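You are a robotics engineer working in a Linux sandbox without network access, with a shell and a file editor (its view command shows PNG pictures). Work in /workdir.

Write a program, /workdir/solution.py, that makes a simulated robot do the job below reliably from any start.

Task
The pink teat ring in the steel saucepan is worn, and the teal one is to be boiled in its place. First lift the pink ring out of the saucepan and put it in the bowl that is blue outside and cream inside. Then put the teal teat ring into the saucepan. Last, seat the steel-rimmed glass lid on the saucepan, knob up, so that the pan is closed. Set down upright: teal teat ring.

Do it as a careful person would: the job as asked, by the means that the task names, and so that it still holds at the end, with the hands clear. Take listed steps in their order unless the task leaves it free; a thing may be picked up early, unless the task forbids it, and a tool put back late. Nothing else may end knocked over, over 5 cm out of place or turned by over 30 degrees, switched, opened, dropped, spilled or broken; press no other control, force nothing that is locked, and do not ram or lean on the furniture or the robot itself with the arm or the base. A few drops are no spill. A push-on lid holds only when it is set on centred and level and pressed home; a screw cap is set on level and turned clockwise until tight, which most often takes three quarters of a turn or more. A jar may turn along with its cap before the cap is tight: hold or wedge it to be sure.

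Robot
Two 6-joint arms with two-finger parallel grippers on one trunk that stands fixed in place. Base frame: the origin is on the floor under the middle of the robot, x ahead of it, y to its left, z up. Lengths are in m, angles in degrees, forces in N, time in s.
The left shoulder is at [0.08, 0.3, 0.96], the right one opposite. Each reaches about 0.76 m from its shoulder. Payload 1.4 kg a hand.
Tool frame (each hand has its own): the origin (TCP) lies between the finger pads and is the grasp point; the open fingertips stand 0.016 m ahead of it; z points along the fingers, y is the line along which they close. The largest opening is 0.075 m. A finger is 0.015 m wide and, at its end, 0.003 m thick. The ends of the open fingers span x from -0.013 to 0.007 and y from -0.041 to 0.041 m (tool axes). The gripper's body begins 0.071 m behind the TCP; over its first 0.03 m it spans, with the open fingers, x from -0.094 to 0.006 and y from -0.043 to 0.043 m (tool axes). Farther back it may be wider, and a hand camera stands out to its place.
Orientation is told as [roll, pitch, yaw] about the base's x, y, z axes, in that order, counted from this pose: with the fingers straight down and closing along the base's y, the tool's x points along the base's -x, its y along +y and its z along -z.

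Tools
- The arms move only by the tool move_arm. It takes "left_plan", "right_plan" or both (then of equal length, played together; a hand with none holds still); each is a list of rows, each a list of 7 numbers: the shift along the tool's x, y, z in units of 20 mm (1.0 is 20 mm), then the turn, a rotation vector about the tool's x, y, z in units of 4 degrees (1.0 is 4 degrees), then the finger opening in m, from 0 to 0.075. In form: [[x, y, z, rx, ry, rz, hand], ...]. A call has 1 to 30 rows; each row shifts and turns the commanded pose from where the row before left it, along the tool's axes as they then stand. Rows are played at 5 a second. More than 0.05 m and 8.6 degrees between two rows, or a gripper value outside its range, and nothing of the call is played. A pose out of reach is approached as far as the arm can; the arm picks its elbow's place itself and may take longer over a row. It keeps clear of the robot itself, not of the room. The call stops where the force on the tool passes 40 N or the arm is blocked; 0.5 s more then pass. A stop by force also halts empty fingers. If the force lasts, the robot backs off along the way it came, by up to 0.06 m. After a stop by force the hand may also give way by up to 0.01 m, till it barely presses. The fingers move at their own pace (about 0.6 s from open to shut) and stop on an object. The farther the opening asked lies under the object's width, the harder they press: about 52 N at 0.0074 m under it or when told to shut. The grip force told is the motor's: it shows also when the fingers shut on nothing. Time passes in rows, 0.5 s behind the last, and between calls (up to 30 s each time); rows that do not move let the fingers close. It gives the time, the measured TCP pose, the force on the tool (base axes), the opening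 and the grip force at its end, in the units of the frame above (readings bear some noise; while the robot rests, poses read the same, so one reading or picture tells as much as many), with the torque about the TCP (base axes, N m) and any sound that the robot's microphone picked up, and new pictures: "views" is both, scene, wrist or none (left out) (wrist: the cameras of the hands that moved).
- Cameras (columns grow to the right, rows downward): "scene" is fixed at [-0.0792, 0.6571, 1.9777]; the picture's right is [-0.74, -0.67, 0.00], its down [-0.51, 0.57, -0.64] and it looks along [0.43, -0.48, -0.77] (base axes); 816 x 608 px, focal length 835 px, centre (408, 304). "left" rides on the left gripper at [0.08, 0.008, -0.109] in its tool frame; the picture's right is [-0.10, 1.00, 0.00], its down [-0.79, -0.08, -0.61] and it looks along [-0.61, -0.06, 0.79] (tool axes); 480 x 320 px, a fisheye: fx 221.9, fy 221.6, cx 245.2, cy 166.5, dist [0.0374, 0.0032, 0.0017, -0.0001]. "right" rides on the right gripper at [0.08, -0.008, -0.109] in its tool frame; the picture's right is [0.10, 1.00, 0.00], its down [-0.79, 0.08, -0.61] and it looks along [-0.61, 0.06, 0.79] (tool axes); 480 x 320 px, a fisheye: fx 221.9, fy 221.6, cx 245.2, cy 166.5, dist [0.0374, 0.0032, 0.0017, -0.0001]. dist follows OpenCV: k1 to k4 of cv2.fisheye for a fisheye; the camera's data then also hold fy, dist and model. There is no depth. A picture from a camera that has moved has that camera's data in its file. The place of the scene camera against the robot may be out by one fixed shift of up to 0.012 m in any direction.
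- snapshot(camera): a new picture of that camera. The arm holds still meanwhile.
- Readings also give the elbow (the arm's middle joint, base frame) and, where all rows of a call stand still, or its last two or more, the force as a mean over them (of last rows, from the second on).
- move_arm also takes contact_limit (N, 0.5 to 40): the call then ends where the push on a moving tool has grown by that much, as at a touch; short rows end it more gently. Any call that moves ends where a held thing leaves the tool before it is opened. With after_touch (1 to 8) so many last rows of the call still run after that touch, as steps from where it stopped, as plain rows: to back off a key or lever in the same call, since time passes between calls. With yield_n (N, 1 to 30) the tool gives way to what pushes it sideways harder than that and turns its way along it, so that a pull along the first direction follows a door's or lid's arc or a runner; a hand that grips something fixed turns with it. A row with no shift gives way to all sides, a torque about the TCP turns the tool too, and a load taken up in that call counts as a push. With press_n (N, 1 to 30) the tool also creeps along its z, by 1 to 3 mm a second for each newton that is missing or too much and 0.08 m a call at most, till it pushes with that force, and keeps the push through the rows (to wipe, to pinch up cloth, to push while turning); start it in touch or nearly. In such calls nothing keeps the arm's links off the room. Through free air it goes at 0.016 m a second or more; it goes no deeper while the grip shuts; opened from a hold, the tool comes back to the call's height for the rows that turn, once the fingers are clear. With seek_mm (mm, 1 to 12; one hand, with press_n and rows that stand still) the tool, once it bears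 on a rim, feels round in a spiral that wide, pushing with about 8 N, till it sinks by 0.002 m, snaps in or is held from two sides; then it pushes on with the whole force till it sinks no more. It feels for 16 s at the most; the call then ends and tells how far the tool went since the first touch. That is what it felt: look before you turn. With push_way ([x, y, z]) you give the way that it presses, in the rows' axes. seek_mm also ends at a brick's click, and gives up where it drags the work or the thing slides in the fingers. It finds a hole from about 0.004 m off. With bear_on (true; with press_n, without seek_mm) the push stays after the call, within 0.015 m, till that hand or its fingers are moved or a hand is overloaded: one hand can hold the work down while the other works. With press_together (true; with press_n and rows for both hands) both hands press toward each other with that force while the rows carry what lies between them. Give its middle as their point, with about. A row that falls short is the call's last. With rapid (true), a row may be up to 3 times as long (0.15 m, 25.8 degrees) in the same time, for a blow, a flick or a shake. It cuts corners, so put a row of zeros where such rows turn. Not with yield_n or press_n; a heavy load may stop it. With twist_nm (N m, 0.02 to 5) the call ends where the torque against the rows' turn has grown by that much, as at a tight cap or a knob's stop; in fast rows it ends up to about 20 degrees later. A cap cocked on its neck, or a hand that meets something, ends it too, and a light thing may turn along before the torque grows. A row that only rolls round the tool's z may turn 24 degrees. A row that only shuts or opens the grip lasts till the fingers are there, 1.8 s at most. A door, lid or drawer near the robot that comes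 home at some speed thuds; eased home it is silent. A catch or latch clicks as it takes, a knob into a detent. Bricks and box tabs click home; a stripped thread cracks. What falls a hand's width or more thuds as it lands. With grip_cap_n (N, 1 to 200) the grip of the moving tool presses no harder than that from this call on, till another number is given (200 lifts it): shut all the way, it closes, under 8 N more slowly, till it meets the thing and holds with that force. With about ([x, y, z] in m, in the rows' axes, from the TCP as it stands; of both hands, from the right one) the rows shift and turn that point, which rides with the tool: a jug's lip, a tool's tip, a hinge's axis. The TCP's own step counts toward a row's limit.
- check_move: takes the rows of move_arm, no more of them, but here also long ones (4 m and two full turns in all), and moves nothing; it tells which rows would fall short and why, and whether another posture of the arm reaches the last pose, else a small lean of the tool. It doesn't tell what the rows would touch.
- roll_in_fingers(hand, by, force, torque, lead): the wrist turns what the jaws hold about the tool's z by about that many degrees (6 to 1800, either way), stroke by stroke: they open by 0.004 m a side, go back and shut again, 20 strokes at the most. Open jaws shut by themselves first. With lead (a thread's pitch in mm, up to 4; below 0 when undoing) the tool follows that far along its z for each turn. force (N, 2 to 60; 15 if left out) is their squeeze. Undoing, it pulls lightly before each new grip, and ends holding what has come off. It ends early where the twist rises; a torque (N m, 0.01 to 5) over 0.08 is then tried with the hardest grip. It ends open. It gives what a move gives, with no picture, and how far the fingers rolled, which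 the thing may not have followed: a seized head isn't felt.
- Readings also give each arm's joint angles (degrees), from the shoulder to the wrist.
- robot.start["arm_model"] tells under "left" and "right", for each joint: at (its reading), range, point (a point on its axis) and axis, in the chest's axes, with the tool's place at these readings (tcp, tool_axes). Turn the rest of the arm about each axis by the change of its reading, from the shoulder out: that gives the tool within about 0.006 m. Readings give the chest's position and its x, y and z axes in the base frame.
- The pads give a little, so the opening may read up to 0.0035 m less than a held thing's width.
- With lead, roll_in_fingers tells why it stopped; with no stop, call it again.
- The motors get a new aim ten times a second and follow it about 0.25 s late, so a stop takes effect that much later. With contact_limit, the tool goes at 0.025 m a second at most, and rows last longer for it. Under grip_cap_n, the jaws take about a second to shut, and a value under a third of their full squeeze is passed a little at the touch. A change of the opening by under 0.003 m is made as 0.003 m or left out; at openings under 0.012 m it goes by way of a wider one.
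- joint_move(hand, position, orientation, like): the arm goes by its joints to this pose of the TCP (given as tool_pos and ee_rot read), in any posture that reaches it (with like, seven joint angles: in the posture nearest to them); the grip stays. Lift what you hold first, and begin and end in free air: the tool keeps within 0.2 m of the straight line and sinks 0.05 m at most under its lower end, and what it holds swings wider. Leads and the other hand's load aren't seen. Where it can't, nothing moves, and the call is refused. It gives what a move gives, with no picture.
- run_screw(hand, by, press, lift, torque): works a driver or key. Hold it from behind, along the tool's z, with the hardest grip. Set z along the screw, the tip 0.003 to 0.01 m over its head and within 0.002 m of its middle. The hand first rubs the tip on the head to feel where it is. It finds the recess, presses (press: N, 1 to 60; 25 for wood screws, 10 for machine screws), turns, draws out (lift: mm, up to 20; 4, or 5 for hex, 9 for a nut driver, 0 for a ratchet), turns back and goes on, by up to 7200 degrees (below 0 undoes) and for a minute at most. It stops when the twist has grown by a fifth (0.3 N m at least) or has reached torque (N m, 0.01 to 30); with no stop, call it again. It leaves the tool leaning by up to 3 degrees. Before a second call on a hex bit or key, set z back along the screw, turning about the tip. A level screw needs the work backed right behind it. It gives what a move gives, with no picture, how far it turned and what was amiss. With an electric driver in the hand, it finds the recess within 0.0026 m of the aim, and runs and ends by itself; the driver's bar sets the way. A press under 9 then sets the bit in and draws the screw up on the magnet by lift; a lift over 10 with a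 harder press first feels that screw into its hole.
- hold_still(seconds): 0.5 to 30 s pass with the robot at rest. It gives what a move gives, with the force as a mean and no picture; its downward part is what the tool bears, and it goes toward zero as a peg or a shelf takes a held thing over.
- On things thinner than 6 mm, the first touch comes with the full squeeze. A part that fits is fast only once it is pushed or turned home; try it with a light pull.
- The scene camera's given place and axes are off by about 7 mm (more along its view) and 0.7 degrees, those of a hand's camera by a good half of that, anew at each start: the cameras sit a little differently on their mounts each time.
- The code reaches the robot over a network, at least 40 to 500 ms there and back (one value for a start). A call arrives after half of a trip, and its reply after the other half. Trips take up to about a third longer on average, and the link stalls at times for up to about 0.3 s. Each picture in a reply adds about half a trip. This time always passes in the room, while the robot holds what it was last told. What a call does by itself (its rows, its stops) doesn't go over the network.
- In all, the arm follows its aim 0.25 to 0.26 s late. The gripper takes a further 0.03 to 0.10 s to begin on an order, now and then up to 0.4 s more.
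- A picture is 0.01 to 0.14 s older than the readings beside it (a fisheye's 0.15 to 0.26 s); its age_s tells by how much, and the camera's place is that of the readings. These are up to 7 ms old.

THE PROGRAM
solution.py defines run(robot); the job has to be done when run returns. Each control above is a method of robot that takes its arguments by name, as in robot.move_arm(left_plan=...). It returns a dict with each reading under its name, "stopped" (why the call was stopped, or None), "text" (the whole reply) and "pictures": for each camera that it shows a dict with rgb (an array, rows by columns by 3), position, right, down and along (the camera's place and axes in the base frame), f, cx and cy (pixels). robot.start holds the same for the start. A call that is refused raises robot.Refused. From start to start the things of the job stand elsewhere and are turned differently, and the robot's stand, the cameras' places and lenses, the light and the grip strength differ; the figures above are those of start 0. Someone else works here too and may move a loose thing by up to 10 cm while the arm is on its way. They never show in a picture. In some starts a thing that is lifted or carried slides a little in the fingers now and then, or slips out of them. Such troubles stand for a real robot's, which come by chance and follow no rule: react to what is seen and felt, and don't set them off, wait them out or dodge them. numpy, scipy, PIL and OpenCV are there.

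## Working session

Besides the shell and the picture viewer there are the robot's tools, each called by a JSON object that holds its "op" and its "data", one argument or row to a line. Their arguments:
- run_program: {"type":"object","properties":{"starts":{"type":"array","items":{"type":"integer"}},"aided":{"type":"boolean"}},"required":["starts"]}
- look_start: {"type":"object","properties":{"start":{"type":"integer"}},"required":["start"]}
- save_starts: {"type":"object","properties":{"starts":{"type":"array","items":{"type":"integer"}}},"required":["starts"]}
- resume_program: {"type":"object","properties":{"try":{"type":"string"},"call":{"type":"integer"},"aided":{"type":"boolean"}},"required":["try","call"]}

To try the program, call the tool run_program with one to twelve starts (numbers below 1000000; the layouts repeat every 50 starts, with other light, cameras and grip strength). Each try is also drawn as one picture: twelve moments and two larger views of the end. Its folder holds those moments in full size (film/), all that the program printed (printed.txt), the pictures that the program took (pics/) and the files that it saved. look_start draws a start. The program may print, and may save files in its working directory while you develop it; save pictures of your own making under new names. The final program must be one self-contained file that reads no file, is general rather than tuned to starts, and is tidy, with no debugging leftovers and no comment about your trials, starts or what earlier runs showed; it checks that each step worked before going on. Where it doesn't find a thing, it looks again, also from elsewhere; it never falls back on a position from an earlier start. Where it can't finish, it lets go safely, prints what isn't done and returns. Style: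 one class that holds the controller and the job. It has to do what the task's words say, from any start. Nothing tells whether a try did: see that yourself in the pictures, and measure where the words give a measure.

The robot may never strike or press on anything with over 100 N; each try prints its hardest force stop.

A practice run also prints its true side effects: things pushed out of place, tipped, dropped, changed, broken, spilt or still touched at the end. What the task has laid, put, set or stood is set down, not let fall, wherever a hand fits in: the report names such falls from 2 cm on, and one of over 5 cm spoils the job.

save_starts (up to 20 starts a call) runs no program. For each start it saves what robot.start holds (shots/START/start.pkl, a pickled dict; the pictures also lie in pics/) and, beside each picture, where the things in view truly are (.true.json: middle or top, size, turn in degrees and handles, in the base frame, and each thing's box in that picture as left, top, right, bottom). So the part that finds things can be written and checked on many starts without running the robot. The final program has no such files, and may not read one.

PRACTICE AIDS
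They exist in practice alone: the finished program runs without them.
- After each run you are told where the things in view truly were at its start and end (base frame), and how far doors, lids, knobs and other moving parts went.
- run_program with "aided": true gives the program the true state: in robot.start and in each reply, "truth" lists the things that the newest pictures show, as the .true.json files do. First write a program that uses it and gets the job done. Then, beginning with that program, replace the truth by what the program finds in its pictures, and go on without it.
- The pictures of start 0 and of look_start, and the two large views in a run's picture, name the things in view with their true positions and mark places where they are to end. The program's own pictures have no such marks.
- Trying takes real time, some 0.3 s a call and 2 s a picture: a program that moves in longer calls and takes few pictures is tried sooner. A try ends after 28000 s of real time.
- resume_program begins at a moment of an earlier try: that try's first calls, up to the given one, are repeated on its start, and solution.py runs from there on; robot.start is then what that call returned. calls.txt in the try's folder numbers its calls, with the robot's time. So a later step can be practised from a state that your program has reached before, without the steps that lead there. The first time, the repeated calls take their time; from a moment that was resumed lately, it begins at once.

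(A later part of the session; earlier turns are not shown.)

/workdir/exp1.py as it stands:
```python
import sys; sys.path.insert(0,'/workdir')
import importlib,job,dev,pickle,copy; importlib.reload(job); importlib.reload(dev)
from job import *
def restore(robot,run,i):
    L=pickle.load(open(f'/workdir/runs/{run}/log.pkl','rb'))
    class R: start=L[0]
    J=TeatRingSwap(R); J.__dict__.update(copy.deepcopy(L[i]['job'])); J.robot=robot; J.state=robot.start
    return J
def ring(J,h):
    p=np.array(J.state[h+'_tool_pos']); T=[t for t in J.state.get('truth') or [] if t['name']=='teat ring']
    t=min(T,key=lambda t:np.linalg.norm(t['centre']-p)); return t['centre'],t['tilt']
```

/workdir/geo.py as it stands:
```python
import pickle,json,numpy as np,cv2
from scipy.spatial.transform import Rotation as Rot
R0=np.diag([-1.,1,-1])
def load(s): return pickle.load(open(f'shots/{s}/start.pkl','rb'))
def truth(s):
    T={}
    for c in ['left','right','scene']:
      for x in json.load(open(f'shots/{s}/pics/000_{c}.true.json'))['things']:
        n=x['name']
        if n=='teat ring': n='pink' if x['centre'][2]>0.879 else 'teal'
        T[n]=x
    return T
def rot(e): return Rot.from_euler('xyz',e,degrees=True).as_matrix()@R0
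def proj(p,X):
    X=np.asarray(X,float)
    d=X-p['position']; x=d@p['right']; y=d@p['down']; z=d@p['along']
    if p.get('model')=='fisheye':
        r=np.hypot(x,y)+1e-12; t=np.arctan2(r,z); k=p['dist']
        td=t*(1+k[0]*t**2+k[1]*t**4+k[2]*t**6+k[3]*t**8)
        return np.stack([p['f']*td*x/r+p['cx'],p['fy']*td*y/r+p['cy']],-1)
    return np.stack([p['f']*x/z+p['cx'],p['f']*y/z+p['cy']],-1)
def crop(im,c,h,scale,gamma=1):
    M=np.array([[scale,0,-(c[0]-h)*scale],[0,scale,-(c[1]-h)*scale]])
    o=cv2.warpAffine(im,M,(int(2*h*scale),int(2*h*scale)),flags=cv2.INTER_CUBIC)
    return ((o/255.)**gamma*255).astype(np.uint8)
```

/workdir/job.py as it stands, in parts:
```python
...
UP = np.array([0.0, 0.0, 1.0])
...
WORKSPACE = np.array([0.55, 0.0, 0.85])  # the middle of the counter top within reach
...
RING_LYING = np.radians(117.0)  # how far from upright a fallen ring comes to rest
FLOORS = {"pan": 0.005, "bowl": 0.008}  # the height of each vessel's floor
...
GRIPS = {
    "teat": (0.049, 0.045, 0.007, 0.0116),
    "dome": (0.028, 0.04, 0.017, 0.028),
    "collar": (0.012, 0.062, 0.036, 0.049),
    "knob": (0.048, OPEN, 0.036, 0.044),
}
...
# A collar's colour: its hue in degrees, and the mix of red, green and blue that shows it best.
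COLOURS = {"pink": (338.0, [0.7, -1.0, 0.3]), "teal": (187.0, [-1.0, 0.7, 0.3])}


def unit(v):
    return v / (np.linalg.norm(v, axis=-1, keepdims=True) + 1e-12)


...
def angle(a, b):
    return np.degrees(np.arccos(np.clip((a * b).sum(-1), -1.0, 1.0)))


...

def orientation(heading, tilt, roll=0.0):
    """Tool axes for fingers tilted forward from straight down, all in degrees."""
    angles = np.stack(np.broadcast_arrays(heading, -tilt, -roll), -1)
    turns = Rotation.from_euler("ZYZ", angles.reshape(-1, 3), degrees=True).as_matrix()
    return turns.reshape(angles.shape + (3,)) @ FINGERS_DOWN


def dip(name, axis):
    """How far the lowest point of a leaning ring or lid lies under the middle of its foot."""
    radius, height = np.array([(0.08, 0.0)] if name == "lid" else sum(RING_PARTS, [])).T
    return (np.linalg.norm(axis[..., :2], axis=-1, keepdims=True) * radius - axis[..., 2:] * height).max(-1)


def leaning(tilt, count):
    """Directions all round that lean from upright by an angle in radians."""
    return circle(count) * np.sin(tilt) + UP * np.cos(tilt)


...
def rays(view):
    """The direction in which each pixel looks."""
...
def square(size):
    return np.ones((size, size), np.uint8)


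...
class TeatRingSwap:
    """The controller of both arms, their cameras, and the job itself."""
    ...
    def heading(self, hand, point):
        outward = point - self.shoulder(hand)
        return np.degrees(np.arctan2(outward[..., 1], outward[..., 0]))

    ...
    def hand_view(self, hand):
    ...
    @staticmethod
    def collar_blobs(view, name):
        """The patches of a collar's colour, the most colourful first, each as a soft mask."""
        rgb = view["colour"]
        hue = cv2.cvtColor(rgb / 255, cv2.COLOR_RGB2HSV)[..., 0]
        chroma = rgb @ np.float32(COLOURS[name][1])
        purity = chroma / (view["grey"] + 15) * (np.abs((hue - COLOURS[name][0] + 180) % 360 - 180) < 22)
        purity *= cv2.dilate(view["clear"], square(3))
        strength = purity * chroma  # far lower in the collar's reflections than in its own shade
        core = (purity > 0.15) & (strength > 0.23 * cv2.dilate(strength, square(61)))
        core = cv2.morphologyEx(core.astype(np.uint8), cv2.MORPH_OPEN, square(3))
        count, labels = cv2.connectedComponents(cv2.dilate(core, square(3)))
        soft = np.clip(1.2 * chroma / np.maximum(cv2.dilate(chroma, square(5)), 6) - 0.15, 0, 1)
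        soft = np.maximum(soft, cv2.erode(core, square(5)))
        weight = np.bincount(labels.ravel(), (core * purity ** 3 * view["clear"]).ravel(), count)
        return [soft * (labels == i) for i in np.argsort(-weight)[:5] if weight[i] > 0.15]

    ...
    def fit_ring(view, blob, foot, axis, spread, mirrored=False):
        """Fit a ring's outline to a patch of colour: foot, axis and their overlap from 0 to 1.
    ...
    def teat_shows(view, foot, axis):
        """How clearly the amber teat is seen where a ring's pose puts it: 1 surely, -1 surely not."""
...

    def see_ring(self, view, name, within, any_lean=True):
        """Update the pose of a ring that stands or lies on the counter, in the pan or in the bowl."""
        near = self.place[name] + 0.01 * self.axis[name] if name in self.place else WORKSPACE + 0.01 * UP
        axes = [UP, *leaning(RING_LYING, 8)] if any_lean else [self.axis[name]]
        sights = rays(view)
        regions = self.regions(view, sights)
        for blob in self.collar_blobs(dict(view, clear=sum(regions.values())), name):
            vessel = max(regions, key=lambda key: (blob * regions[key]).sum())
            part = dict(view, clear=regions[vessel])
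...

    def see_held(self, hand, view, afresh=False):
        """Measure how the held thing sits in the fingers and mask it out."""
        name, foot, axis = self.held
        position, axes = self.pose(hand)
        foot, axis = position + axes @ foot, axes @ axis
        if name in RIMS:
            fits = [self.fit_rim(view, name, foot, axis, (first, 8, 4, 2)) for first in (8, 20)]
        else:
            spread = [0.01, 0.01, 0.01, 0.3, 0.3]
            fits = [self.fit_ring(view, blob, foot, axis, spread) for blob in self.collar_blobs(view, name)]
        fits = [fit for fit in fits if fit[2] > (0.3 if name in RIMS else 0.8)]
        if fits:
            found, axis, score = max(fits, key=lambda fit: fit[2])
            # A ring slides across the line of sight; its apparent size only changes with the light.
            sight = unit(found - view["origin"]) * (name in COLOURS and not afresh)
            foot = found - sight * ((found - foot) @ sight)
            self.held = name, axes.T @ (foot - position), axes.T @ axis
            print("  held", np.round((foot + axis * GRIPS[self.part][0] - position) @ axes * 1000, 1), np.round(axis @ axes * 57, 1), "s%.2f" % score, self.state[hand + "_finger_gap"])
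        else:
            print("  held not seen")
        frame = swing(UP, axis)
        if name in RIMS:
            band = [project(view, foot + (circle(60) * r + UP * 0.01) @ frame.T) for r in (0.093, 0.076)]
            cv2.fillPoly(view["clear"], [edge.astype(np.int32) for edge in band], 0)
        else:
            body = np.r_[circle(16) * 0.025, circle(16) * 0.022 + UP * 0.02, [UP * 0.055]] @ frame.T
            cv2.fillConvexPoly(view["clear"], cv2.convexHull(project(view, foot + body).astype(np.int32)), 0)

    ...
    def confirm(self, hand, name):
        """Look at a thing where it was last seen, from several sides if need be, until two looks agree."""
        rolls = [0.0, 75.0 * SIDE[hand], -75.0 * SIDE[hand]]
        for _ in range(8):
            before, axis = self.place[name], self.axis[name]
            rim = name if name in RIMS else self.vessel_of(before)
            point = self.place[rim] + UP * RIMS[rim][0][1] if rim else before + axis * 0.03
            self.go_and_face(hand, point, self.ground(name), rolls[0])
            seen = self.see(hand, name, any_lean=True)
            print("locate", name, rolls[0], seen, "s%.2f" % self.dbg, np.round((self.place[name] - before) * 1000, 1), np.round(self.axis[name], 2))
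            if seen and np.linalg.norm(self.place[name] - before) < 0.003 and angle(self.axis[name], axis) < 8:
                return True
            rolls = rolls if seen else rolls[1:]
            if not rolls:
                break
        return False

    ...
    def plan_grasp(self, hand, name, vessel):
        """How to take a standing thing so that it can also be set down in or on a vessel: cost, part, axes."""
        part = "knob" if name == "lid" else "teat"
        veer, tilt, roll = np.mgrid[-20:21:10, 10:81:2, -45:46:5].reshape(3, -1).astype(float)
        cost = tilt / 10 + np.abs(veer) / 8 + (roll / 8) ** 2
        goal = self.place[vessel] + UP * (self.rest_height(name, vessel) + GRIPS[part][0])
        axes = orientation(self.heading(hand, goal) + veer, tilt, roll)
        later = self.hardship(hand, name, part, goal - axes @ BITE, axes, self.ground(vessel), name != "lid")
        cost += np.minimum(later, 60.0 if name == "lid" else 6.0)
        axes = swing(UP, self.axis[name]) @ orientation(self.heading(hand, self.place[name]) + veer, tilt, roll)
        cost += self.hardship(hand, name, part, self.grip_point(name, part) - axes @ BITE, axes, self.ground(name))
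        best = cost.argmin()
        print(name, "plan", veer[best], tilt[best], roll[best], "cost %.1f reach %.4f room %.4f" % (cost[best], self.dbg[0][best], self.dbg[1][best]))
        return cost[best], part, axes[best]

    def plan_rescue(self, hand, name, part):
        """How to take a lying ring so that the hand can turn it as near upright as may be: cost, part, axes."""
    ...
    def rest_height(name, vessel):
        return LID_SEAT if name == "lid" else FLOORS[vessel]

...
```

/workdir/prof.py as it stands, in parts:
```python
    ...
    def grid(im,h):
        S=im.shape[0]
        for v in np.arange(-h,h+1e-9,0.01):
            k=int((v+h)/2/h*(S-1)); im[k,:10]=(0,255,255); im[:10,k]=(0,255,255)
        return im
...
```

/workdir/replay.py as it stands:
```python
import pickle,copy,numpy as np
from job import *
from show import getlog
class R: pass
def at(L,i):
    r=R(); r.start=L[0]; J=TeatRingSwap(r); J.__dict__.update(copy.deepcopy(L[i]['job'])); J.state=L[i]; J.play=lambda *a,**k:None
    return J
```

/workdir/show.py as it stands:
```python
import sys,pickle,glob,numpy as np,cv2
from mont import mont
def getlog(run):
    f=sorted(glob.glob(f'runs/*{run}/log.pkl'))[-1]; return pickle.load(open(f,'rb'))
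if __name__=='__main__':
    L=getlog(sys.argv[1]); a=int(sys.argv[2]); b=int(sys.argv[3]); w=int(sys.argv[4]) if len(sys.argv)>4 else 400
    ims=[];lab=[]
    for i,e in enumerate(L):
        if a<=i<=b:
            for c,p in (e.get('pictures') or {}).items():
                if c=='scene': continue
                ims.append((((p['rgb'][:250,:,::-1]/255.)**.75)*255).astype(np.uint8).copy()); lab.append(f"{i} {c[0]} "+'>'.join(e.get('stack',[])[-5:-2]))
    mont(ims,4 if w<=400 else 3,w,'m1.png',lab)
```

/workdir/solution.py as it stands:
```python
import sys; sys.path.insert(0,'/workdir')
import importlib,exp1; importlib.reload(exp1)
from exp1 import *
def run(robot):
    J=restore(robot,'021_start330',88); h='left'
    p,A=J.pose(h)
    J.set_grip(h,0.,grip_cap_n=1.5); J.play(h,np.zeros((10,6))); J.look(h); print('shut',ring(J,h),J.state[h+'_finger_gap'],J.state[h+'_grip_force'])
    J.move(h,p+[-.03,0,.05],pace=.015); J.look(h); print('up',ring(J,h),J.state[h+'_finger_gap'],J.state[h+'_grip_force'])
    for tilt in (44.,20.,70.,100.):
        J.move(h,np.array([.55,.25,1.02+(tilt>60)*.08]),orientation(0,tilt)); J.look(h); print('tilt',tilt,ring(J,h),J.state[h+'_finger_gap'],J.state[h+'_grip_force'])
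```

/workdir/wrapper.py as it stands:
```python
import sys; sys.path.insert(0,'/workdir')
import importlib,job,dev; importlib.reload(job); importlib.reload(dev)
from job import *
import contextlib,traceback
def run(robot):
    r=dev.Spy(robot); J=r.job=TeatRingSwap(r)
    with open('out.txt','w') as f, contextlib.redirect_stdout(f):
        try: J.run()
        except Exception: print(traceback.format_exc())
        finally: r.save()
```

```bash
cd /workdir && cp wrapper.py solution.py && cat > t_sh.py <<'E'
from replay import *
import sys,pics
items=[]
for a in sys.argv[2:]:
    run,i=a.split(':'); i=int(i); L=getlog(run); nm=sys.argv[1]; h='right' if nm=='pink' else 'left'
    i=next(k for k in range(i,0,-1) if h in L[k]['pictures'])
    J=at(L,i); v=J.hand_view(h); b=J.collar_blobs(v,nm)[0]; r,c=np.nonzero(b); c0,r0=int(c.mean()),int(r.mean()); n=45
    sl=np.s_[max(r0-n,0):max(r0-n,0)+2*n,max(c0-n,0):max(c0-n,0)+2*n]
    rgb=v['colour']; hue=cv2.cvtColor(rgb/255,cv2.COLOR_RGB2HSV)[...,0]; ch=rgb@np.float32(COLOURS[nm][1]); pu=ch/(v['grey']+15)*(np.abs((hue-COLOURS[nm][0]+180)%360-180)<22); st=pu*ch/cv2.dilate(pu*ch,square(61))
    cm=lambda x:cv2.applyColorMap(np.clip(x[sl]*255,0,255).astype(np.uint8),cv2.COLORMAP_JET)
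    im=(((L[i]['pictures'][h]['rgb'][:,:,::-1]/255.)**.6)*255).astype(np.uint8)
    items.append((cv2.resize(np.hstack([im[sl],cm(pu/.4),cm(st/.4),cm(b)]),None,fx=2,fy=2),a)); print(a,'max purity',pu[sl].max())
pics.out(items,2,720)
E
python t_sh.py pink 023_start403:42 023_start403:45 022_start450:35 021_start400:39
```

```text
023_start403:42 max purity 0.3679542
023_start403:45 max purity 0.34846964
022_start450:35 max purity 0.38811967
021_start400:39 max purity 0.40803438/workdir/t_sh.py:9: RuntimeWarning: invalid value encountered in divide
  rgb=v['colour']; hue=cv2.cvtColor(rgb/255,cv2.COLOR_RGB2HSV)[...,0]; ch=rgb@np.float32(COLOURS[nm][1]); pu=ch/(v['grey']+15)*(np.abs((hue-COLOURS[nm][0]+180)%360-180)<22); st=pu*ch/cv2.dilate(pu*ch,square(61))
/workdir/t_sh.py:10: RuntimeWarning: invalid value encountered in cast
  cm=lambda x:cv2.applyColorMap(np.clip(x[sl]*255,0,255).astype(np.uint8),cv2.COLORMAP_JET)
```

View /workdir/m1.png

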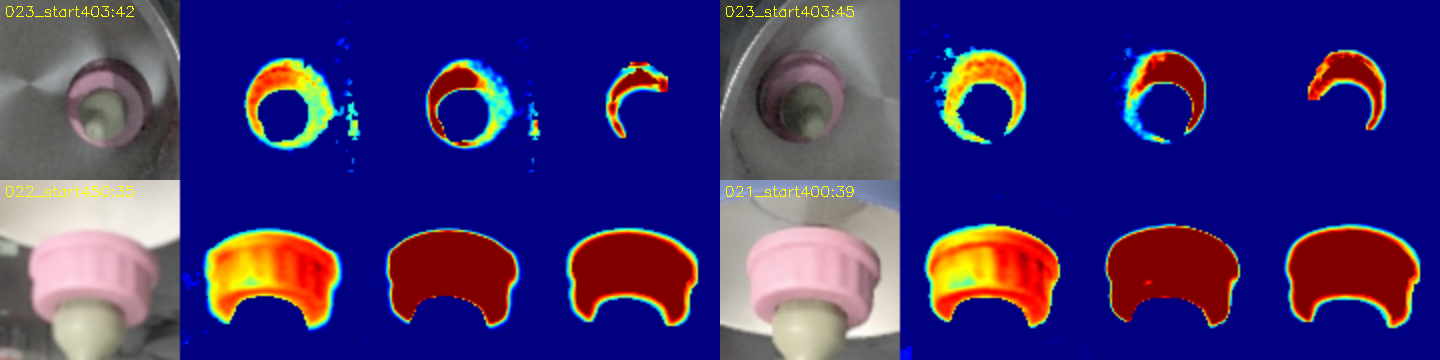

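```bash
cd /workdir && python - <<'E'
s=open('job.py').read()
s=s.replace('''    def collar_blobs(view, name):
        """The patches of a collar's colour, the most colourful first, each as a soft mask."""''','''    def collar_blobs(view, name, shade=SHADES[0]):
        """The patches of a collar's colour, the most colourful first, each as a soft mask."""''')
s=s.replace('''(strength > 0.23 * cv2.dilate''','''(strength > shade * cv2.dilate''')
s=s.replace('''COLOURS = {"pink": (338.0, [0.7, -1.0, 0.3]), "teal": (187.0, [-1.0, 0.7, 0.3])}
''','''COLOURS = {"pink": (338.0, [0.7, -1.0, 0.3]), "teal": (187.0, [-1.0, 0.7, 0.3])}
SHADES = (0.23, 0.05)  # how faint that colour may be: first without reflections, then with deep shadow
''')
a=s.index('    def see_ring(self'); b=s.index('    def see_held(self')
s=s[:a]+'''    def ring_poses(self, view, sights, blob, vessel, near, within, axes):
        """The poses in which a ring in a vessel, or on the counter, explains a patch: score, foot, axis."""
        floor = self.place.get(vessel or "pan", WORKSPACE)[2] + FLOORS.get(vessel, 0.0)
        sight, fits = unit(np.tensordot(blob * view["clear"], sights)), []
        for axis in axes:
            rest, upright = floor + dip("ring", axis), angle(axis, UP) < 1
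            # Only from near does the ring's size tell its height better than the floor under it does.
            distance, doubt = sight @ (near - view["origin"]), 0.02
            if vessel or distance > 0.27 or np.linalg.norm(view["origin"] + sight * distance - near) > 0.02:
                distance = (rest + 0.011 * axis[2] - view["origin"][2]) / min(sight[2], -0.05)
                doubt = 0.0002 if vessel or distance > 0.27 else doubt
            middle = view["origin"] + sight * distance
            if np.linalg.norm(middle - near) > within + 0.02:
                break
            spread = [0.05, 0.05, doubt, 0.002, 0.002 if upright else 0.4]
            if vessel and not upright:  # it may lean on the wall
                spread[2:4] = 0.001, 0.05
            mirrored = upright and sight[2] > -0.33
            foot, found, overlap = self.fit_ring(view, blob, middle - 0.011 * axis, axis, spread, mirrored)
            shows = self.teat_shows(view, foot, found)
            self.trace.append((round(angle(found, UP)), round(np.degrees(np.arctan2(found[1], found[0]))), round(float(overlap), 2), round(float(shows), 2), round((foot[2] - rest) * 1000), round(float(distance), 2)))
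            if overlap + 0.1 * max(shows, 0) > 0.68 and abs(foot[2] - rest) < 0.04:
                fits.append((overlap + 0.18 * shows + 0.04 * upright, foot, UP if upright else found))
                if upright and overlap > 0.8 and shows > 0.6:
                    break
        return fits

    def see_ring(self, view, name, within, any_lean=True):
        """Update the pose of a ring that stands or lies on the counter, in the pan or in the bowl."""
        near = self.place[name] + 0.01 * self.axis[name] if name in self.place else WORKSPACE + 0.01 * UP
        axes = [UP, *leaning(RING_LYING, 8)] if any_lean else [self.axis[name]]
        sights = rays(view)
        regions = self.regions(view, sights)
        fits = []
        for shade in SHADES:
            for blob in self.collar_blobs(dict(view, clear=sum(regions.values())), name, shade):
                vessel = max(regions, key=lambda key: (blob * regions[key]).sum())
                poses = self.ring_poses(dict(view, clear=regions[vessel]), sights, blob, vessel, near, within, axes)
                fits += poses
                if poses:
                    break
            if any(score > 1.03 for score, _, _ in fits):
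                break
        if fits:
            self.dbg, self.place[name], self.axis[name] = max(fits, key=lambda fit: fit[0])
        return bool(fits)

'''+s[b:]
s=s.replace('"collar": (0.012, 0.062, 0.036, 0.049)','"collar": (0.007, 0.062, 0.036, 0.049)')
s=s.replace('''        veer, tilt, roll = np.mgrid[-20:21:10, 10:81:2, -45:46:5].reshape(3, -1).astype(float)
        cost = tilt / 10 + np.abs(veer) / 8 + (roll / 8) ** 2
        goal = self.place[vessel] + UP * (self.rest_height(name, vessel) + GRIPS[part][0])
        axes = orientation(self.heading(hand, goal) + veer, tilt, roll)
''','''        veer, tilt, roll = grid([-90, -65, -40, *range(-20, 21, 10), 40, 65, 90], range(10, 81, 2), range(-45, 46, 5))
        cost = tilt / 10 + np.abs(veer) / 8 + 25.0 * (np.abs(veer) > 20) + (roll / 8) ** 2
        goal = self.place[vessel] + UP * (self.rest_height(name, vessel) + GRIPS[part][0])
        axes = orientation(self.heading(hand, goal) + np.clip(veer, -20, 20), tilt, roll)
''')
s=s.replace('''def orientation(heading''','''def grid(*ranges):
    """Every combination of the values in these ranges, one row for each range."""
    return np.array(np.meshgrid(*ranges, indexing="ij"), float).reshape(len(ranges), -1)


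def orientation(heading''')
s=s.replace('''"s%.2f" % self.dbg, np.round((self.place[name] - before) * 1000, 1), np.round(self.axis[name], 2))
            if seen and''','''"s%.2f" % (self.dbg if seen else 0), np.round((self.place[name] - before) * 1000, 1), np.round(self.axis[name], 2))
            if seen and''')
open('job.py','w').write(s)
E
grep -n "grid" job.py | cut -c1-150; python t_dbg.py pink 023_start403:38 023_start403:42 023_start403:45 | cut -c1-100
cat > t_res.py <<'E'
from replay import *
import geo,io,contextlib,time
r=R(); r.start=geo.load(0); J=TeatRingSwap(r)
J.place={'pan':np.array([.55,-.3,.85])}; J.axis={'pan':UP}; J.handle[0]=1
for d in (.36,.42,.48,.54,.6,.66,.7):
    row=[]
    for a in range(0,360,30):
        ax=np.array([np.cos(np.radians(a))*np.sin(RING_LYING),np.sin(np.radians(a))*np.sin(RING_LYING),np.cos(RING_LYING)])
        J.axis['teal']=ax; J.place['teal']=np.array([.06+d,.3,.85+dip('teal',ax)])
        f=io.StringIO()
        with contextlib.redirect_stdout(f): c=J.plan_rescue('left','teal','collar')[0]
        row.append('%3.0f/%2.0f'%(min(c,999),float(f.getvalue().split('left')[1].split()[0])))
    print(d,' '.join(row))
E
python t_res.py
```

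```text
121:def grid(*ranges):
123:    return np.array(np.meshgrid(*ranges, indexing="ij"), float).reshape(len(ranges), -1)
168:    grid = pixels.astype(np.float32).reshape(len(pixels), -1, 2)
169:    return cv2.remap(image, grid, None, cv2.INTER_LINEAR, borderMode=border).reshape(pixels.shape[:-1])
389:        shifts = np.mgrid[-5:6, -5:6, -2:3].reshape(3, -1).T * [0.0025, 0.0025, 0.005] @ axes.T
421:        grid = np.mgrid[-cells:cells + 1, -cells:cells + 1] * cell
422:        plane = near + np.dstack([*grid, 0 * grid[0] + height]) @ swing(UP, axis).T
426:        offsets = np.mgrid[-60:61, -60:61] * cell
439:            peak = (score == cv2.dilate(score, square(15))) & (np.hypot(*grid) < within)
494:        rows, columns = np.mgrid[max(rows.min() - 8, 0):min(rows.max() + 9, blob.shape[0]):stride,
823:        veer, tilt, roll = grid([-90, -65, -40, *range(-20, 21, 10), 40, 65, 90], range(10, 81, 2), range(-45, 46, 5))
838:        twist, spread, side = np.mgrid[-30:31:6, 60:171:4, -1:2:2].reshape(3, -1, 1).astype(float)
861:        veer, tilt, roll = np.mgrid[-20:21:10, 10:81:2, -70:71:5].reshape(3, -1).astype(float)
878:        steps = np.mgrid[-2:8, -2:8, 0:1].reshape(3, -1).T * [0.03, 0.03 * SIDE[hand], 0.0]
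880:        spots = np.r_[spots, was + np.mgrid[-1:2, -1:2, 0:1].reshape(3, -1).T * 0.03] * LEVEL + UP * ground
887:        heading, tilt = np.mgrid[0:360:15, -50:63:4].reshape(2, -1).astype(float)
888:        index, turned = np.mgrid[:len(spots), :len(tilt)].reshape(2, -1)
023_start403:38 True [(0, -115, 0.75, 1.0, 0, 1.04), (127, 11, 0.69, -0.57, 1, 1.03), (132, 40, 0.69
023_start403:42 True [(0, -174, 0.21, -0.84, 0, 0.25), (150, 37, 0.53, 0.0, 4, 0.24), (148, 63, 0.53
023_start403:45 True [(0, -109, 0.56, 1.0, 0, 0.25), (146, -2, 0.52, 0.0, 1, 0.24), (138, 71, 0.6, -
0.36  41/76  41/76  41/77  14/28   8/20  10/25  10/25  10/25   8/20  14/28  41/77  41/76
0.42  41/80  41/80  41/81  14/28   8/20  10/25  10/25  10/25   8/20  14/28  41/81  41/80
0.48  41/84  42/88  42/93  18/36   8/20  10/25  10/25  10/25   8/20  18/36  42/93  42/88
0.54  42/92  42/96  43/93  21/32   9/24  10/25  10/25  10/25   9/24  21/32  43/93  42/96
0.6  43/104  43/112  56/93  53/37  13/25  10/25  10/25  10/25  13/25  53/37  56/93  43/112
0.66  43/116  48/116 999/17 999/17  20/25  11/25  10/25  11/25  20/25 999/17 999/17  48/116
0.7 999/17 999/17 999/17 999/17  35/25  17/21  35/21  23/25  35/25 999/17 999/17 999/17
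```

```bash
cd /workdir && wc -l job.py && sed -n 1,420p job.py
```

```text
1146 job.py
"""Swap the pink teat ring in the saucepan for the teal one, then close the pan.

The arms' readings are only good to about a centimetre, so every grasp and every
set-down is steered by the camera of the hand that does it.
"""
import cv2
import numpy as np
from scipy.optimize import least_squares
from scipy.spatial.transform import Rotation

UP = np.array([0.0, 0.0, 1.0])
LEVEL = np.array([1.0, 1.0, 0.0])
FINGERS_DOWN = np.diag([-1.0, 1.0, -1.0])
SIDE = {"left": 1.0, "right": -1.0}
OPEN = 0.075

# The arm: its upright first axis (for the left side), link lengths and the wrist in tool axes.
SHOULDER, SHOULDER_OFFSET = np.array([0.06, 0.3, 0.96]), 0.02
UPPER_ARM, FOREARM, WRIST_LINK, FOREARM_KINK = 0.264, 0.2523, 0.074, np.radians(13.8)
WRIST = np.array([-0.044, 0.0, -0.166])

# A finger's outline as its camera sees it; y counts from the pad.
FINGER_EDGES = np.array([
    [[-0.051, 0.002, -0.0365], [-0.009, 0.0, 0.011]],
    [[0.006, 0.0024, 0.016], [0.006, 0.0075, -0.012]],
    [[0.006, 0.0075, -0.012], [0.006, 0.0249, -0.054]],
])
FINGER_CORNERS = np.array([
    [0.007, 0.0, 0.017], [-0.009, 0.0, 0.015], [0.007, 0.003, 0.017], [0.007, 0.027, -0.056],
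    [0.007, 0.029, -0.072], [0.007, 0.0, -0.072], [-0.075, 0.0, -0.065],
])

# The hand as balls: x, y, z, radius, and a weight that lets the fingertips go nearer to things.
FINGER_BALLS = np.array([
    [-0.001, 0.001, 0.013, 0.003, 4], [0.003, 0.0, -0.010, 0.006, 1],
    [0.0, 0.008, -0.033, 0.009, 1], [-0.002, 0.018, -0.058, 0.012, 1],
])
HAND_BALLS = np.array([
    *[[x, y, -0.085, 0.016, 1] for x in (-0.008, -0.08) for y in (-0.033, 0.033)],
    *np.linspace([0.087, 0.008, -0.118, 0.015, 1], [0.01, 0.008, -0.122, 0.012, 1], 5),
    *[[-0.044, 0.0, z, 0.04, 1] for z in (-0.13, -0.18, -0.24)],
])

WORKSPACE = np.array([0.55, 0.0, 0.85])  # the middle of the counter top within reach
# Points of the counter that the left hand looks at for a lost thing, each with the hand's roll.
SEARCH = [(0.5, 0.3, 0), (0.7, 0.3, 0), (0.65, 0.1, 0), (0.5, 0.0, 0), (0.68, 0.0, 75), (0.6, -0.12, 75), (0.45, 0.5, 0)]
# Round edges of each thing: radius, height over its foot, and +1 where the inside is brighter.
RIMS = {
    "bowl": [(0.075, 0.0677, 1)],
    "pan": [(0.0895, 0.0927, 1)],
    "lid": [(0.0905, 0.010, 1), (0.0793, 0.010, -1)],
}
# A teat ring's convex parts as circles (radius, height): flange, collar, dome and tip of the teat.
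RING_PARTS = [
    [(0.023, 0.0), (0.023, 0.005)],
    [(0.0205, 0.005), (0.0205, 0.0175), (0.019, 0.020)],
    [(0.0123, 0.020), (0.012, 0.028), (0.007, 0.036)],
    [(0.0055, 0.036), (0.006, 0.047), (0.002, 0.052)],
]
# Two more that may or may not show its colour: its hollow, and its mirror image in the counter.
RING_DOUBTS = [[(0.0185, 0.0)], [(0.023, 0.0), (0.0205, -0.02)]]
RING_LYING = np.radians(117.0)  # how far from upright a fallen ring comes to rest
FLOORS = {"pan": 0.005, "bowl": 0.008}  # the height of each vessel's floor
FEET = {"pan": 0.084, "bowl": 0.05}  # and the radius of its foot
LID_SEAT = 0.086  # of the seated lid's foot over the pan's
# How a lid may lie on the pan or lean on it: its lean, how many directions to try, and its height.
LID_LEANS = [(0, 1, 0.09), (13, 7, 0.085), (26, 12, 0.06), (39, 16, 0.055), (52, 20, 0.07)]
PAN_HANDLE = np.linspace([0.1, 0.08], [0.245, 0.09], 10)  # radius and height along its middle
# What the hand has to keep clear of: hoops of inner radius, outer radius and height.
HOOPS = {
    "pan": [(0.082, 0.090, 0.093), (0.0, 0.085, 0.005)],
    "bowl": [(0.067, 0.075, 0.068), (0.05, 0.07, 0.035), (0.035, 0.06, 0.016), (0.0, 0.05, 0.008)],
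    "lid": [(0.0, 0.091, 0.013), (0.0, 0.07, 0.023), (0.0, 0.045, 0.031), (0.0, 0.02, 0.058)],
    "pink": [(0.0, 0.023, 0.052)],
    "teal": [(0.0, 0.023, 0.052)],
}
# Where a thing can be gripped: the height over its foot, the opening that goes round it there,
# and the least and greatest gap of fingers that have shut on that very part.
GRIPS = {
    "teat": (0.049, 0.045, 0.007, 0.0116),
    "dome": (0.028, 0.04, 0.017, 0.028),
    "collar": (0.007, 0.062, 0.036, 0.049),
    "knob": (0.048, OPEN, 0.036, 0.044),
}
BITE = np.array([0.0, 0.0, 0.007])  # where the gripped point is to lie in the tool frame
TRAVEL_HEIGHT = 0.185
# The way down to a thing, as heights and how far back the hand is there. It ends in a forward
# sweep, so that no joint turns round in its play on the last stretch.
DESCENT = ([0.0, 0.07, 0.14], [0.0, 0.05, 0.065])
SELF_RIGHTING = 40.0  # a ring let go at up to this lean, in degrees, falls onto its foot
# A collar's colour: its hue in degrees, and the mix of red, green and blue that shows it best.
COLOURS = {"pink": (338.0, [0.7, -1.0, 0.3]), "teal": (187.0, [-1.0, 0.7, 0.3])}
SHADES = (0.23, 0.05)  # how faint that colour may be: first without reflections, then with deep shadow


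def unit(v):
    return v / (np.linalg.norm(v, axis=-1, keepdims=True) + 1e-12)


def turn(rotvec):
    return cv2.Rodrigues(np.array(rotvec, float))[0]


def swing(a, b):
    """The smallest rotation that takes direction a to direction b."""
    normal = np.cross(a, b)
    if np.linalg.norm(normal) < 1e-6:
        normal = np.cross(a, [0.6, 0.8, 0.0])
    return turn(unit(normal) * np.radians(angle(a, b)))


def angle(a, b):
    return np.degrees(np.arccos(np.clip((a * b).sum(-1), -1.0, 1.0)))


def circle(count):
    a = np.linspace(0.0, 2 * np.pi, count, endpoint=False)
    return np.stack([np.cos(a), np.sin(a), 0 * a], -1)


def grid(*ranges):
    """Every combination of the values in these ranges, one row for each range."""
    return np.array(np.meshgrid(*ranges, indexing="ij"), float).reshape(len(ranges), -1)


def orientation(heading, tilt, roll=0.0):
    """Tool axes for fingers tilted forward from straight down, all in degrees."""
    angles = np.stack(np.broadcast_arrays(heading, -tilt, -roll), -1)
    turns = Rotation.from_euler("ZYZ", angles.reshape(-1, 3), degrees=True).as_matrix()
    return turns.reshape(angles.shape + (3,)) @ FINGERS_DOWN


def dip(name, axis):
    """How far the lowest point of a leaning ring or lid lies under the middle of its foot."""
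    radius, height = np.array([(0.08, 0.0)] if name == "lid" else sum(RING_PARTS, [])).T
    return (np.linalg.norm(axis[..., :2], axis=-1, keepdims=True) * radius - axis[..., 2:] * height).max(-1)


def leaning(tilt, count):
    """Directions all round that lean from upright by an angle in radians."""
    return circle(count) * np.sin(tilt) + UP * np.cos(tilt)


def project(view, points):
    local = (points - view["origin"]) @ view["axes"]
    if view["dist"] is None:
        scale = 1.0 / np.maximum(local[..., 2], 1e-3)
    else:
        radius = np.hypot(local[..., 0], local[..., 1]) + 1e-9
        theta = np.minimum(np.arctan2(radius, local[..., 2]), 1.6)
        scale = theta * np.polyval([*view["dist"][::-1], 1.0], theta ** 2) / radius
    return local[..., :2] * scale[..., None] * view["focal"] + view["centre"]


def rays(view):
    """The direction in which each pixel looks."""
    flat = (np.dstack(np.indices(view["grey"].shape)[::-1]) - view["centre"]) / view["focal"]
    theta = bent = np.linalg.norm(flat, axis=-1, keepdims=True)
    if view["dist"] is None:
        theta = np.arctan(bent)
    else:
        for _ in range(4):
            theta = bent / np.polyval([*view["dist"][::-1], 1.0], theta ** 2)
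    return np.dstack([unit(flat) * np.sin(theta), np.cos(theta)]) @ view["axes"].T


def sample(image, pixels, border=cv2.BORDER_REPLICATE):
    grid = pixels.astype(np.float32).reshape(len(pixels), -1, 2)
    return cv2.remap(image, grid, None, cv2.INTER_LINEAR, borderMode=border).reshape(pixels.shape[:-1])


def blur(image, sigma):
    return cv2.GaussianBlur(image.astype(np.float32), (0, 0), sigma)


def squared(v):
    """A field of plane vectors squared as complex numbers, so that opposite ones become equal."""
    return np.array([v[0] ** 2 - v[1] ** 2, 2 * v[0] * v[1]])


def square(size):
    return np.ones((size, size), np.uint8)


class Unfinished(Exception):
    """A step of the job cannot be done."""


class TeatRingSwap:
    """The controller of both arms, their cameras, and the job itself."""

    trace = []

    def __init__(self, robot):
        self.robot = robot
        self.state = robot.start
        self.grip = {hand: OPEN for hand in SIDE}
        self.lean = {hand: np.eye(3) for hand in SIDE}  # true tool axes in the read ones
        self.mount = {}  # each hand camera's place and axes in the tool frame
        for hand in SIDE:
            view = self.make_view(robot.start["pictures"][hand])
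            position, axes = self.pose(hand)
            self.mount[hand] = (axes.T @ (view["origin"] - position), axes.T @ view["axes"])
        self.place = {}  # the middle of each thing's foot, as last seen
        self.axis = {}  # and the direction of its top
        self.handle = np.zeros(72)  # the evidence for each direction of the pan's handle
        self.part = "teat"  # the part by which the thing in hand, or the next, is gripped
        self.carriage = None  # the tool axes in which the held thing is carried
        self.held = None  # the name of the thing in hand, and its foot and axis in the tool frame
        self.taken = None  # the point that it was taken from, and the tool axes then

    # ------------------------------------------------------------------ motion

    def read_axes(self, hand):
        return Rotation.from_euler("xyz", self.state[hand + "_ee_rot"], degrees=True).as_matrix() @ FINGERS_DOWN

    def pose(self, hand):
        return np.array(self.state[hand + "_tool_pos"]), self.read_axes(hand) @ self.lean[hand]

    def play(self, hand, steps, **options):
        rows = [[*map(float, step), self.grip[hand]] for step in steps]
        self.state = self.robot.move_arm(**{hand + "_plan": rows}, **options)
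        if self.held and "left the tool" in str(self.state["stopped"]):
            # The thing may only have slid: the fingers tell once they have come to rest.
            still = {hand + "_plan": [[0.0] * 6 + [self.grip[hand]]] * 3}
            self.state = dict(self.robot.move_arm(**still, **options), stopped=self.state["stopped"])
        if self.held and self.state[hand + "_finger_gap"] < 0.003:
            print("NOTE lost", self.held[0])
            self.place.pop(self.held[0])
            self.held = None

    def move(self, hand, position, axes=None, pace=0.03):
        """Go in a straight line from the measured pose, easing in and out."""
        start, start_axes = self.pose(hand)
        axes = start_axes if axes is None else axes
        shift = position - start
        read = self.read_axes(hand)
        twist = Rotation.from_matrix(read.T @ axes @ self.lean[hand].T).as_rotvec()
        count = max(np.linalg.norm(shift) / pace, np.degrees(np.linalg.norm(twist)) / 5.0)
        marks = (1 - np.cos(np.linspace(0.0, np.pi, int(count) + 2))) / 2
        steps = [np.r_[(read @ turn(twist * a)).T @ shift / 0.02, np.degrees(twist) / 4] * (b - a)
                 for a, b in zip(marks, marks[1:])]
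        for first in range(0, len(steps), 30):
            self.play(hand, steps[first:first + 30])
            if self.state["stopped"]:
                return False
        reached, reached_axes = self.pose(hand)
        return np.linalg.norm(reached - position) < 0.035 and np.abs(reached_axes - axes).max() < 0.2

    def travel(self, hand, position, axes):
        """Go to a pose above the things, by way of a drawn-in pose if the straight way is out of reach."""
        start, start_axes = self.pose(hand)
        way = np.linspace(0.1, 0.9, 9)[:, None]
        turns = start_axes @ Rotation.from_rotvec(way * Rotation.from_matrix(start_axes.T @ axes).as_rotvec()).as_matrix()
        if self.spare_reach(hand, start + way * (position - start), turns).min() < 0.002:
            middle = (start + position) / 2
            outward = (middle - self.shoulder(hand)) * LEVEL
            middle += unit(outward) * np.clip(np.linalg.norm(outward) - 0.08, 0.3, 0.55) - outward
            print("NOTE detour")
            if not self.move(hand, middle, orientation(self.heading(hand, middle), 40.0)):
                return False
        return self.move(hand, position, axes)

    def nudge(self, hand, shift):
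        """Make a small shift from the wrist and never backward: the long links would jump in their play."""
        position, axes = self.pose(hand)
        lever = self.read_axes(hand) @ (UP * WRIST_LINK - WRIST)
        hinge = unit(np.cross(UP, position - lever - self.shoulder(hand)))
        sweep = np.cross(hinge, lever)
        pitch = shift @ sweep / (sweep @ sweep)
        advance = min(shift @ unit(lever), self.spare_reach(hand, position, axes) - 0.006)
        shift = pitch * sweep + hinge * (shift @ hinge) + unit(lever) * advance * (advance > 0.002)
        return self.move(hand, position + shift, turn(hinge * pitch) @ axes)

    def set_grip(self, hand, opening, **options):
        self.grip[hand] = opening
        self.play(hand, np.zeros((3, 6)), **options)

    @staticmethod
    def shoulder(hand):
        return SHOULDER * [1.0, SIDE[hand], 1.0]

    def heading(self, hand, point):
        outward = point - self.shoulder(hand)
        return np.degrees(np.arctan2(outward[..., 1], outward[..., 0]))

    def spare_reach(self, hand, position, axes):
        """How much farther the arm could stretch at these poses; negative where it cannot take them."""
        axes = axes @ self.lean[hand].T
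        x, y, z = np.moveaxis(axes, -1, 0)
        wrist = position + axes @ WRIST - self.shoulder(hand)
        outward = unit(wrist * LEVEL)
        pitch = np.pi - np.arctan2((z * outward).sum(-1), -z[..., 2])
        out = np.linalg.norm(wrist[..., :2], axis=-1) - SHOULDER_OFFSET - WRIST_LINK * np.sin(pitch)
        rise = wrist[..., 2] - WRIST_LINK * np.cos(pitch)
        span = np.hypot(out, rise)
        fold = np.clip((span ** 2 + FOREARM ** 2 - UPPER_ARM ** 2) / (2 * span * FOREARM), -1.0, 1.0)
        bend = pitch - np.arctan2(out, rise) - np.arccos(fold) - FOREARM_KINK
        unrolled = np.cross(np.cross(UP, outward), z)
        roll = np.arctan2((y * unrolled).sum(-1), (x * unrolled).sum(-1))
        in_range = (np.abs(bend) < np.radians(83)) & (np.abs(roll) < np.radians(112))
        return np.where(in_range, UPPER_ARM + FOREARM - span, -1.0)

    # ------------------------------------------------------------------ pictures

    @staticmethod
    def make_view(picture):
        colour = blur(picture["rgb"], 0.7)
        grey = colour.mean(-1)
        colour /= np.median(colour[grey > 30] / grey[grey > 30, None], axis=0)
        return {
            "colour": colour, "grey": grey, "tone": np.sqrt(grey + 5), "clear": np.ones_like(grey),
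            "origin": np.array(picture["position"], float),
            "axes": np.column_stack([picture[key] for key in ("right", "down", "along")]),
            "focal": np.array([picture["f"], picture.get("fy", picture["f"])]),
            "centre": np.array([picture["cx"], picture["cy"]]) - 0.5,
            "dist": picture["dist"] if picture.get("model") == "fisheye" else None,
        }

    def look(self, hand):
        """A picture of a hand's camera, placed by the hand's pose, with the gripper masked out."""
        self.play(hand, np.zeros((1, 6)), views="wrist")
        return self.hand_view(hand)

    def hand_view(self, hand):
        view = self.make_view(self.state["pictures"][hand])
        view["origin"], view["axes"] = self.mount[hand]
        clear = np.zeros(view["grey"].shape, np.uint8)
        cv2.circle(clear, tuple(view["centre"].astype(int).tolist()), int(1.09 * view["focal"][0]), 1, -1)
        corners = FINGER_CORNERS + [0.0, self.state[hand + "_finger_gap"] / 2, 0.0]
        body = np.linspace([0.007, -0.05, -0.062], [0.007, 0.05, -0.062], 5)
        for part in (corners, corners * [1, -1, 1], np.r_[body, body - [0.03, 0.0, 0.08]]):
            cv2.fillConvexPoly(clear, cv2.convexHull(project(view, part).astype(np.int32)), 0)
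        view["clear"] = cv2.erode(clear, square(5), borderValue=0).astype(np.float32)
        position, axes = self.pose(hand)
        view["origin"], view["axes"] = position + axes @ view["origin"], axes @ view["axes"]
        return view

    def overview(self):
        return self.make_view(self.robot.snapshot(camera="scene")["pictures"]["scene"])

    @staticmethod
    def fit_edges(image, clear, outline, spread, windows):
        """Fit the parameters of outline(x) -> (pixels, normals toward the dark side) to an image.

        Returns the parameters, and which points are in view and which lie on an edge.
        """
        x = np.zeros(len(spread))
        for window in windows:
            pixels, normals = outline(x)
            steps = np.arange(-window - 1, window + 1.01, 0.5)
            profile = sample(image, pixels[:, None] + steps[:, None] * normals[:, None])
            drop, steps = profile[:, :-2] - profile[:, 2:], steps[1:-1]
            left, middle, right = drop[:, :-2], drop[:, 1:-1], drop[:, 2:]
            peaks = middle * ((middle >= left) & (middle > right)) * np.exp(-0.5 * (steps[1:-1] / window) ** 2)
            best = np.arange(len(pixels)), peaks.argmax(1)
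            a, b, c = left[best], middle[best], right[best]
            offset = steps[1:-1][best[1]] + 0.25 * (a - c) / np.minimum(a - 2 * b + c, -1e-6)
            found = pixels + offset[:, None] * normals
            seen = sample(clear, pixels, cv2.BORDER_CONSTANT) > 0.9
            good = seen & (peaks[best] > 0.15)

            def misfit(x):
                return np.r_[((outline(x)[0] - found) * normals).sum(1) * good, 0.3 * x / spread]

            x = least_squares(misfit, x, loss="cauchy", f_scale=0.6, x_scale=spread, max_nfev=12).x
        return x, seen, good & (np.abs(misfit(x)[:len(good)]) < 0.8)

    def fit_mount(self, hand):
        """Correct the camera's place on the hand from the dark fingers against a bright wall."""
        view = self.look(hand)
        tone = view["tone"]
        origin, axes = self.mount[hand]
        edges = FINGER_EDGES + [0.0, self.state[hand + "_finger_gap"] / 2, 0.0]
        edges = np.r_[edges, edges[:, ::-1] * [1, -1, 1]]
        along = np.linspace(0.1, 0.9, 10)[:, None, None]
        points = (edges[:, 0] * (1 - along) + edges[:, 1] * along).reshape(-1, 3)
        ahead = points + 0.01 * np.tile(edges[:, 1] - edges[:, 0], (len(along), 1))

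        def outline(x):
            moved = dict(view, origin=origin + x[:3], axes=turn(x[3:]) @ axes)
            pixels = project(moved, points)
            return pixels, unit(project(moved, ahead) - pixels) @ [[0.0, 1.0], [-1.0, 0.0]]

        def contrast(shift):
            pixels, normals = outline(np.r_[shift, 0.0, 0.0, 0.0])
            return np.tanh(sample(tone, pixels - 3 * normals) - sample(tone, pixels + 3 * normals)).sum()

        shifts = np.mgrid[-5:6, -5:6, -2:3].reshape(3, -1).T * [0.0025, 0.0025, 0.005] @ axes.T
        origin = origin + max(shifts, key=contrast)
        x, _, on_edge = self.fit_edges(view["grey"] / 25, np.ones_like(tone), outline,
                                       np.repeat([0.004, 0.006], 3), (6, 4, 2))
        if on_edge.mean() > 0.75:
            self.mount[hand] = (origin + x[:3], turn(x[3:]) @ axes)
        return on_edge.mean() > 0.75

    def fit_rim(self, view, name, foot, axis, windows=(6, 4, 2, 2)):
        """Refine the pose of a round thing from a near guess: foot, axis and a score of 0 to 1."""
        frame = swing(UP, axis)
        height = RIMS[name][0][1]
        middle = foot + axis * height
        points = np.array([circle(120) * r + UP * (z - height) for r, z, _ in RIMS[name]])
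        signs = np.array([sign for _, _, sign in RIMS[name]])[:, None, None]

        def outline(x):
            pixels = project(view, middle + x[:3] + points @ (frame @ turn([x[3], x[4], 0.0])).T)
            normals = unit(np.roll(pixels, -1, 1) - np.roll(pixels, 1, 1)) @ [[0.0, 1.0], [-1.0, 0.0]]
            return pixels.reshape(-1, 2), (normals * signs).reshape(-1, 2)

        spread = np.array([0.02, 0.02, 0.02, 0.08, 0.08])
        x, seen, on_edge = self.fit_edges(view["tone"], view["clear"], outline, spread, windows)
        axis = frame @ turn([x[3], x[4], 0.0]) @ UP
        # A band counts most where both of its edges show: that tells the lid from the bare pan.
        matched = np.sqrt(on_edge.mean() * on_edge.reshape(len(points), -1).all(0).mean())
        return middle + x[:3] - axis * height, axis, matched / max(seen.mean(), 0.45)

    def find_rim(self, view, name, near, within, axis=UP):
        """Search the picture, flattened onto the plane of the rim, for a round thing: its fits."""
        cell, (radius, height, _) = 0.002, RIMS[name][0]
        cells = int((within + radius) / cell) + 10
```

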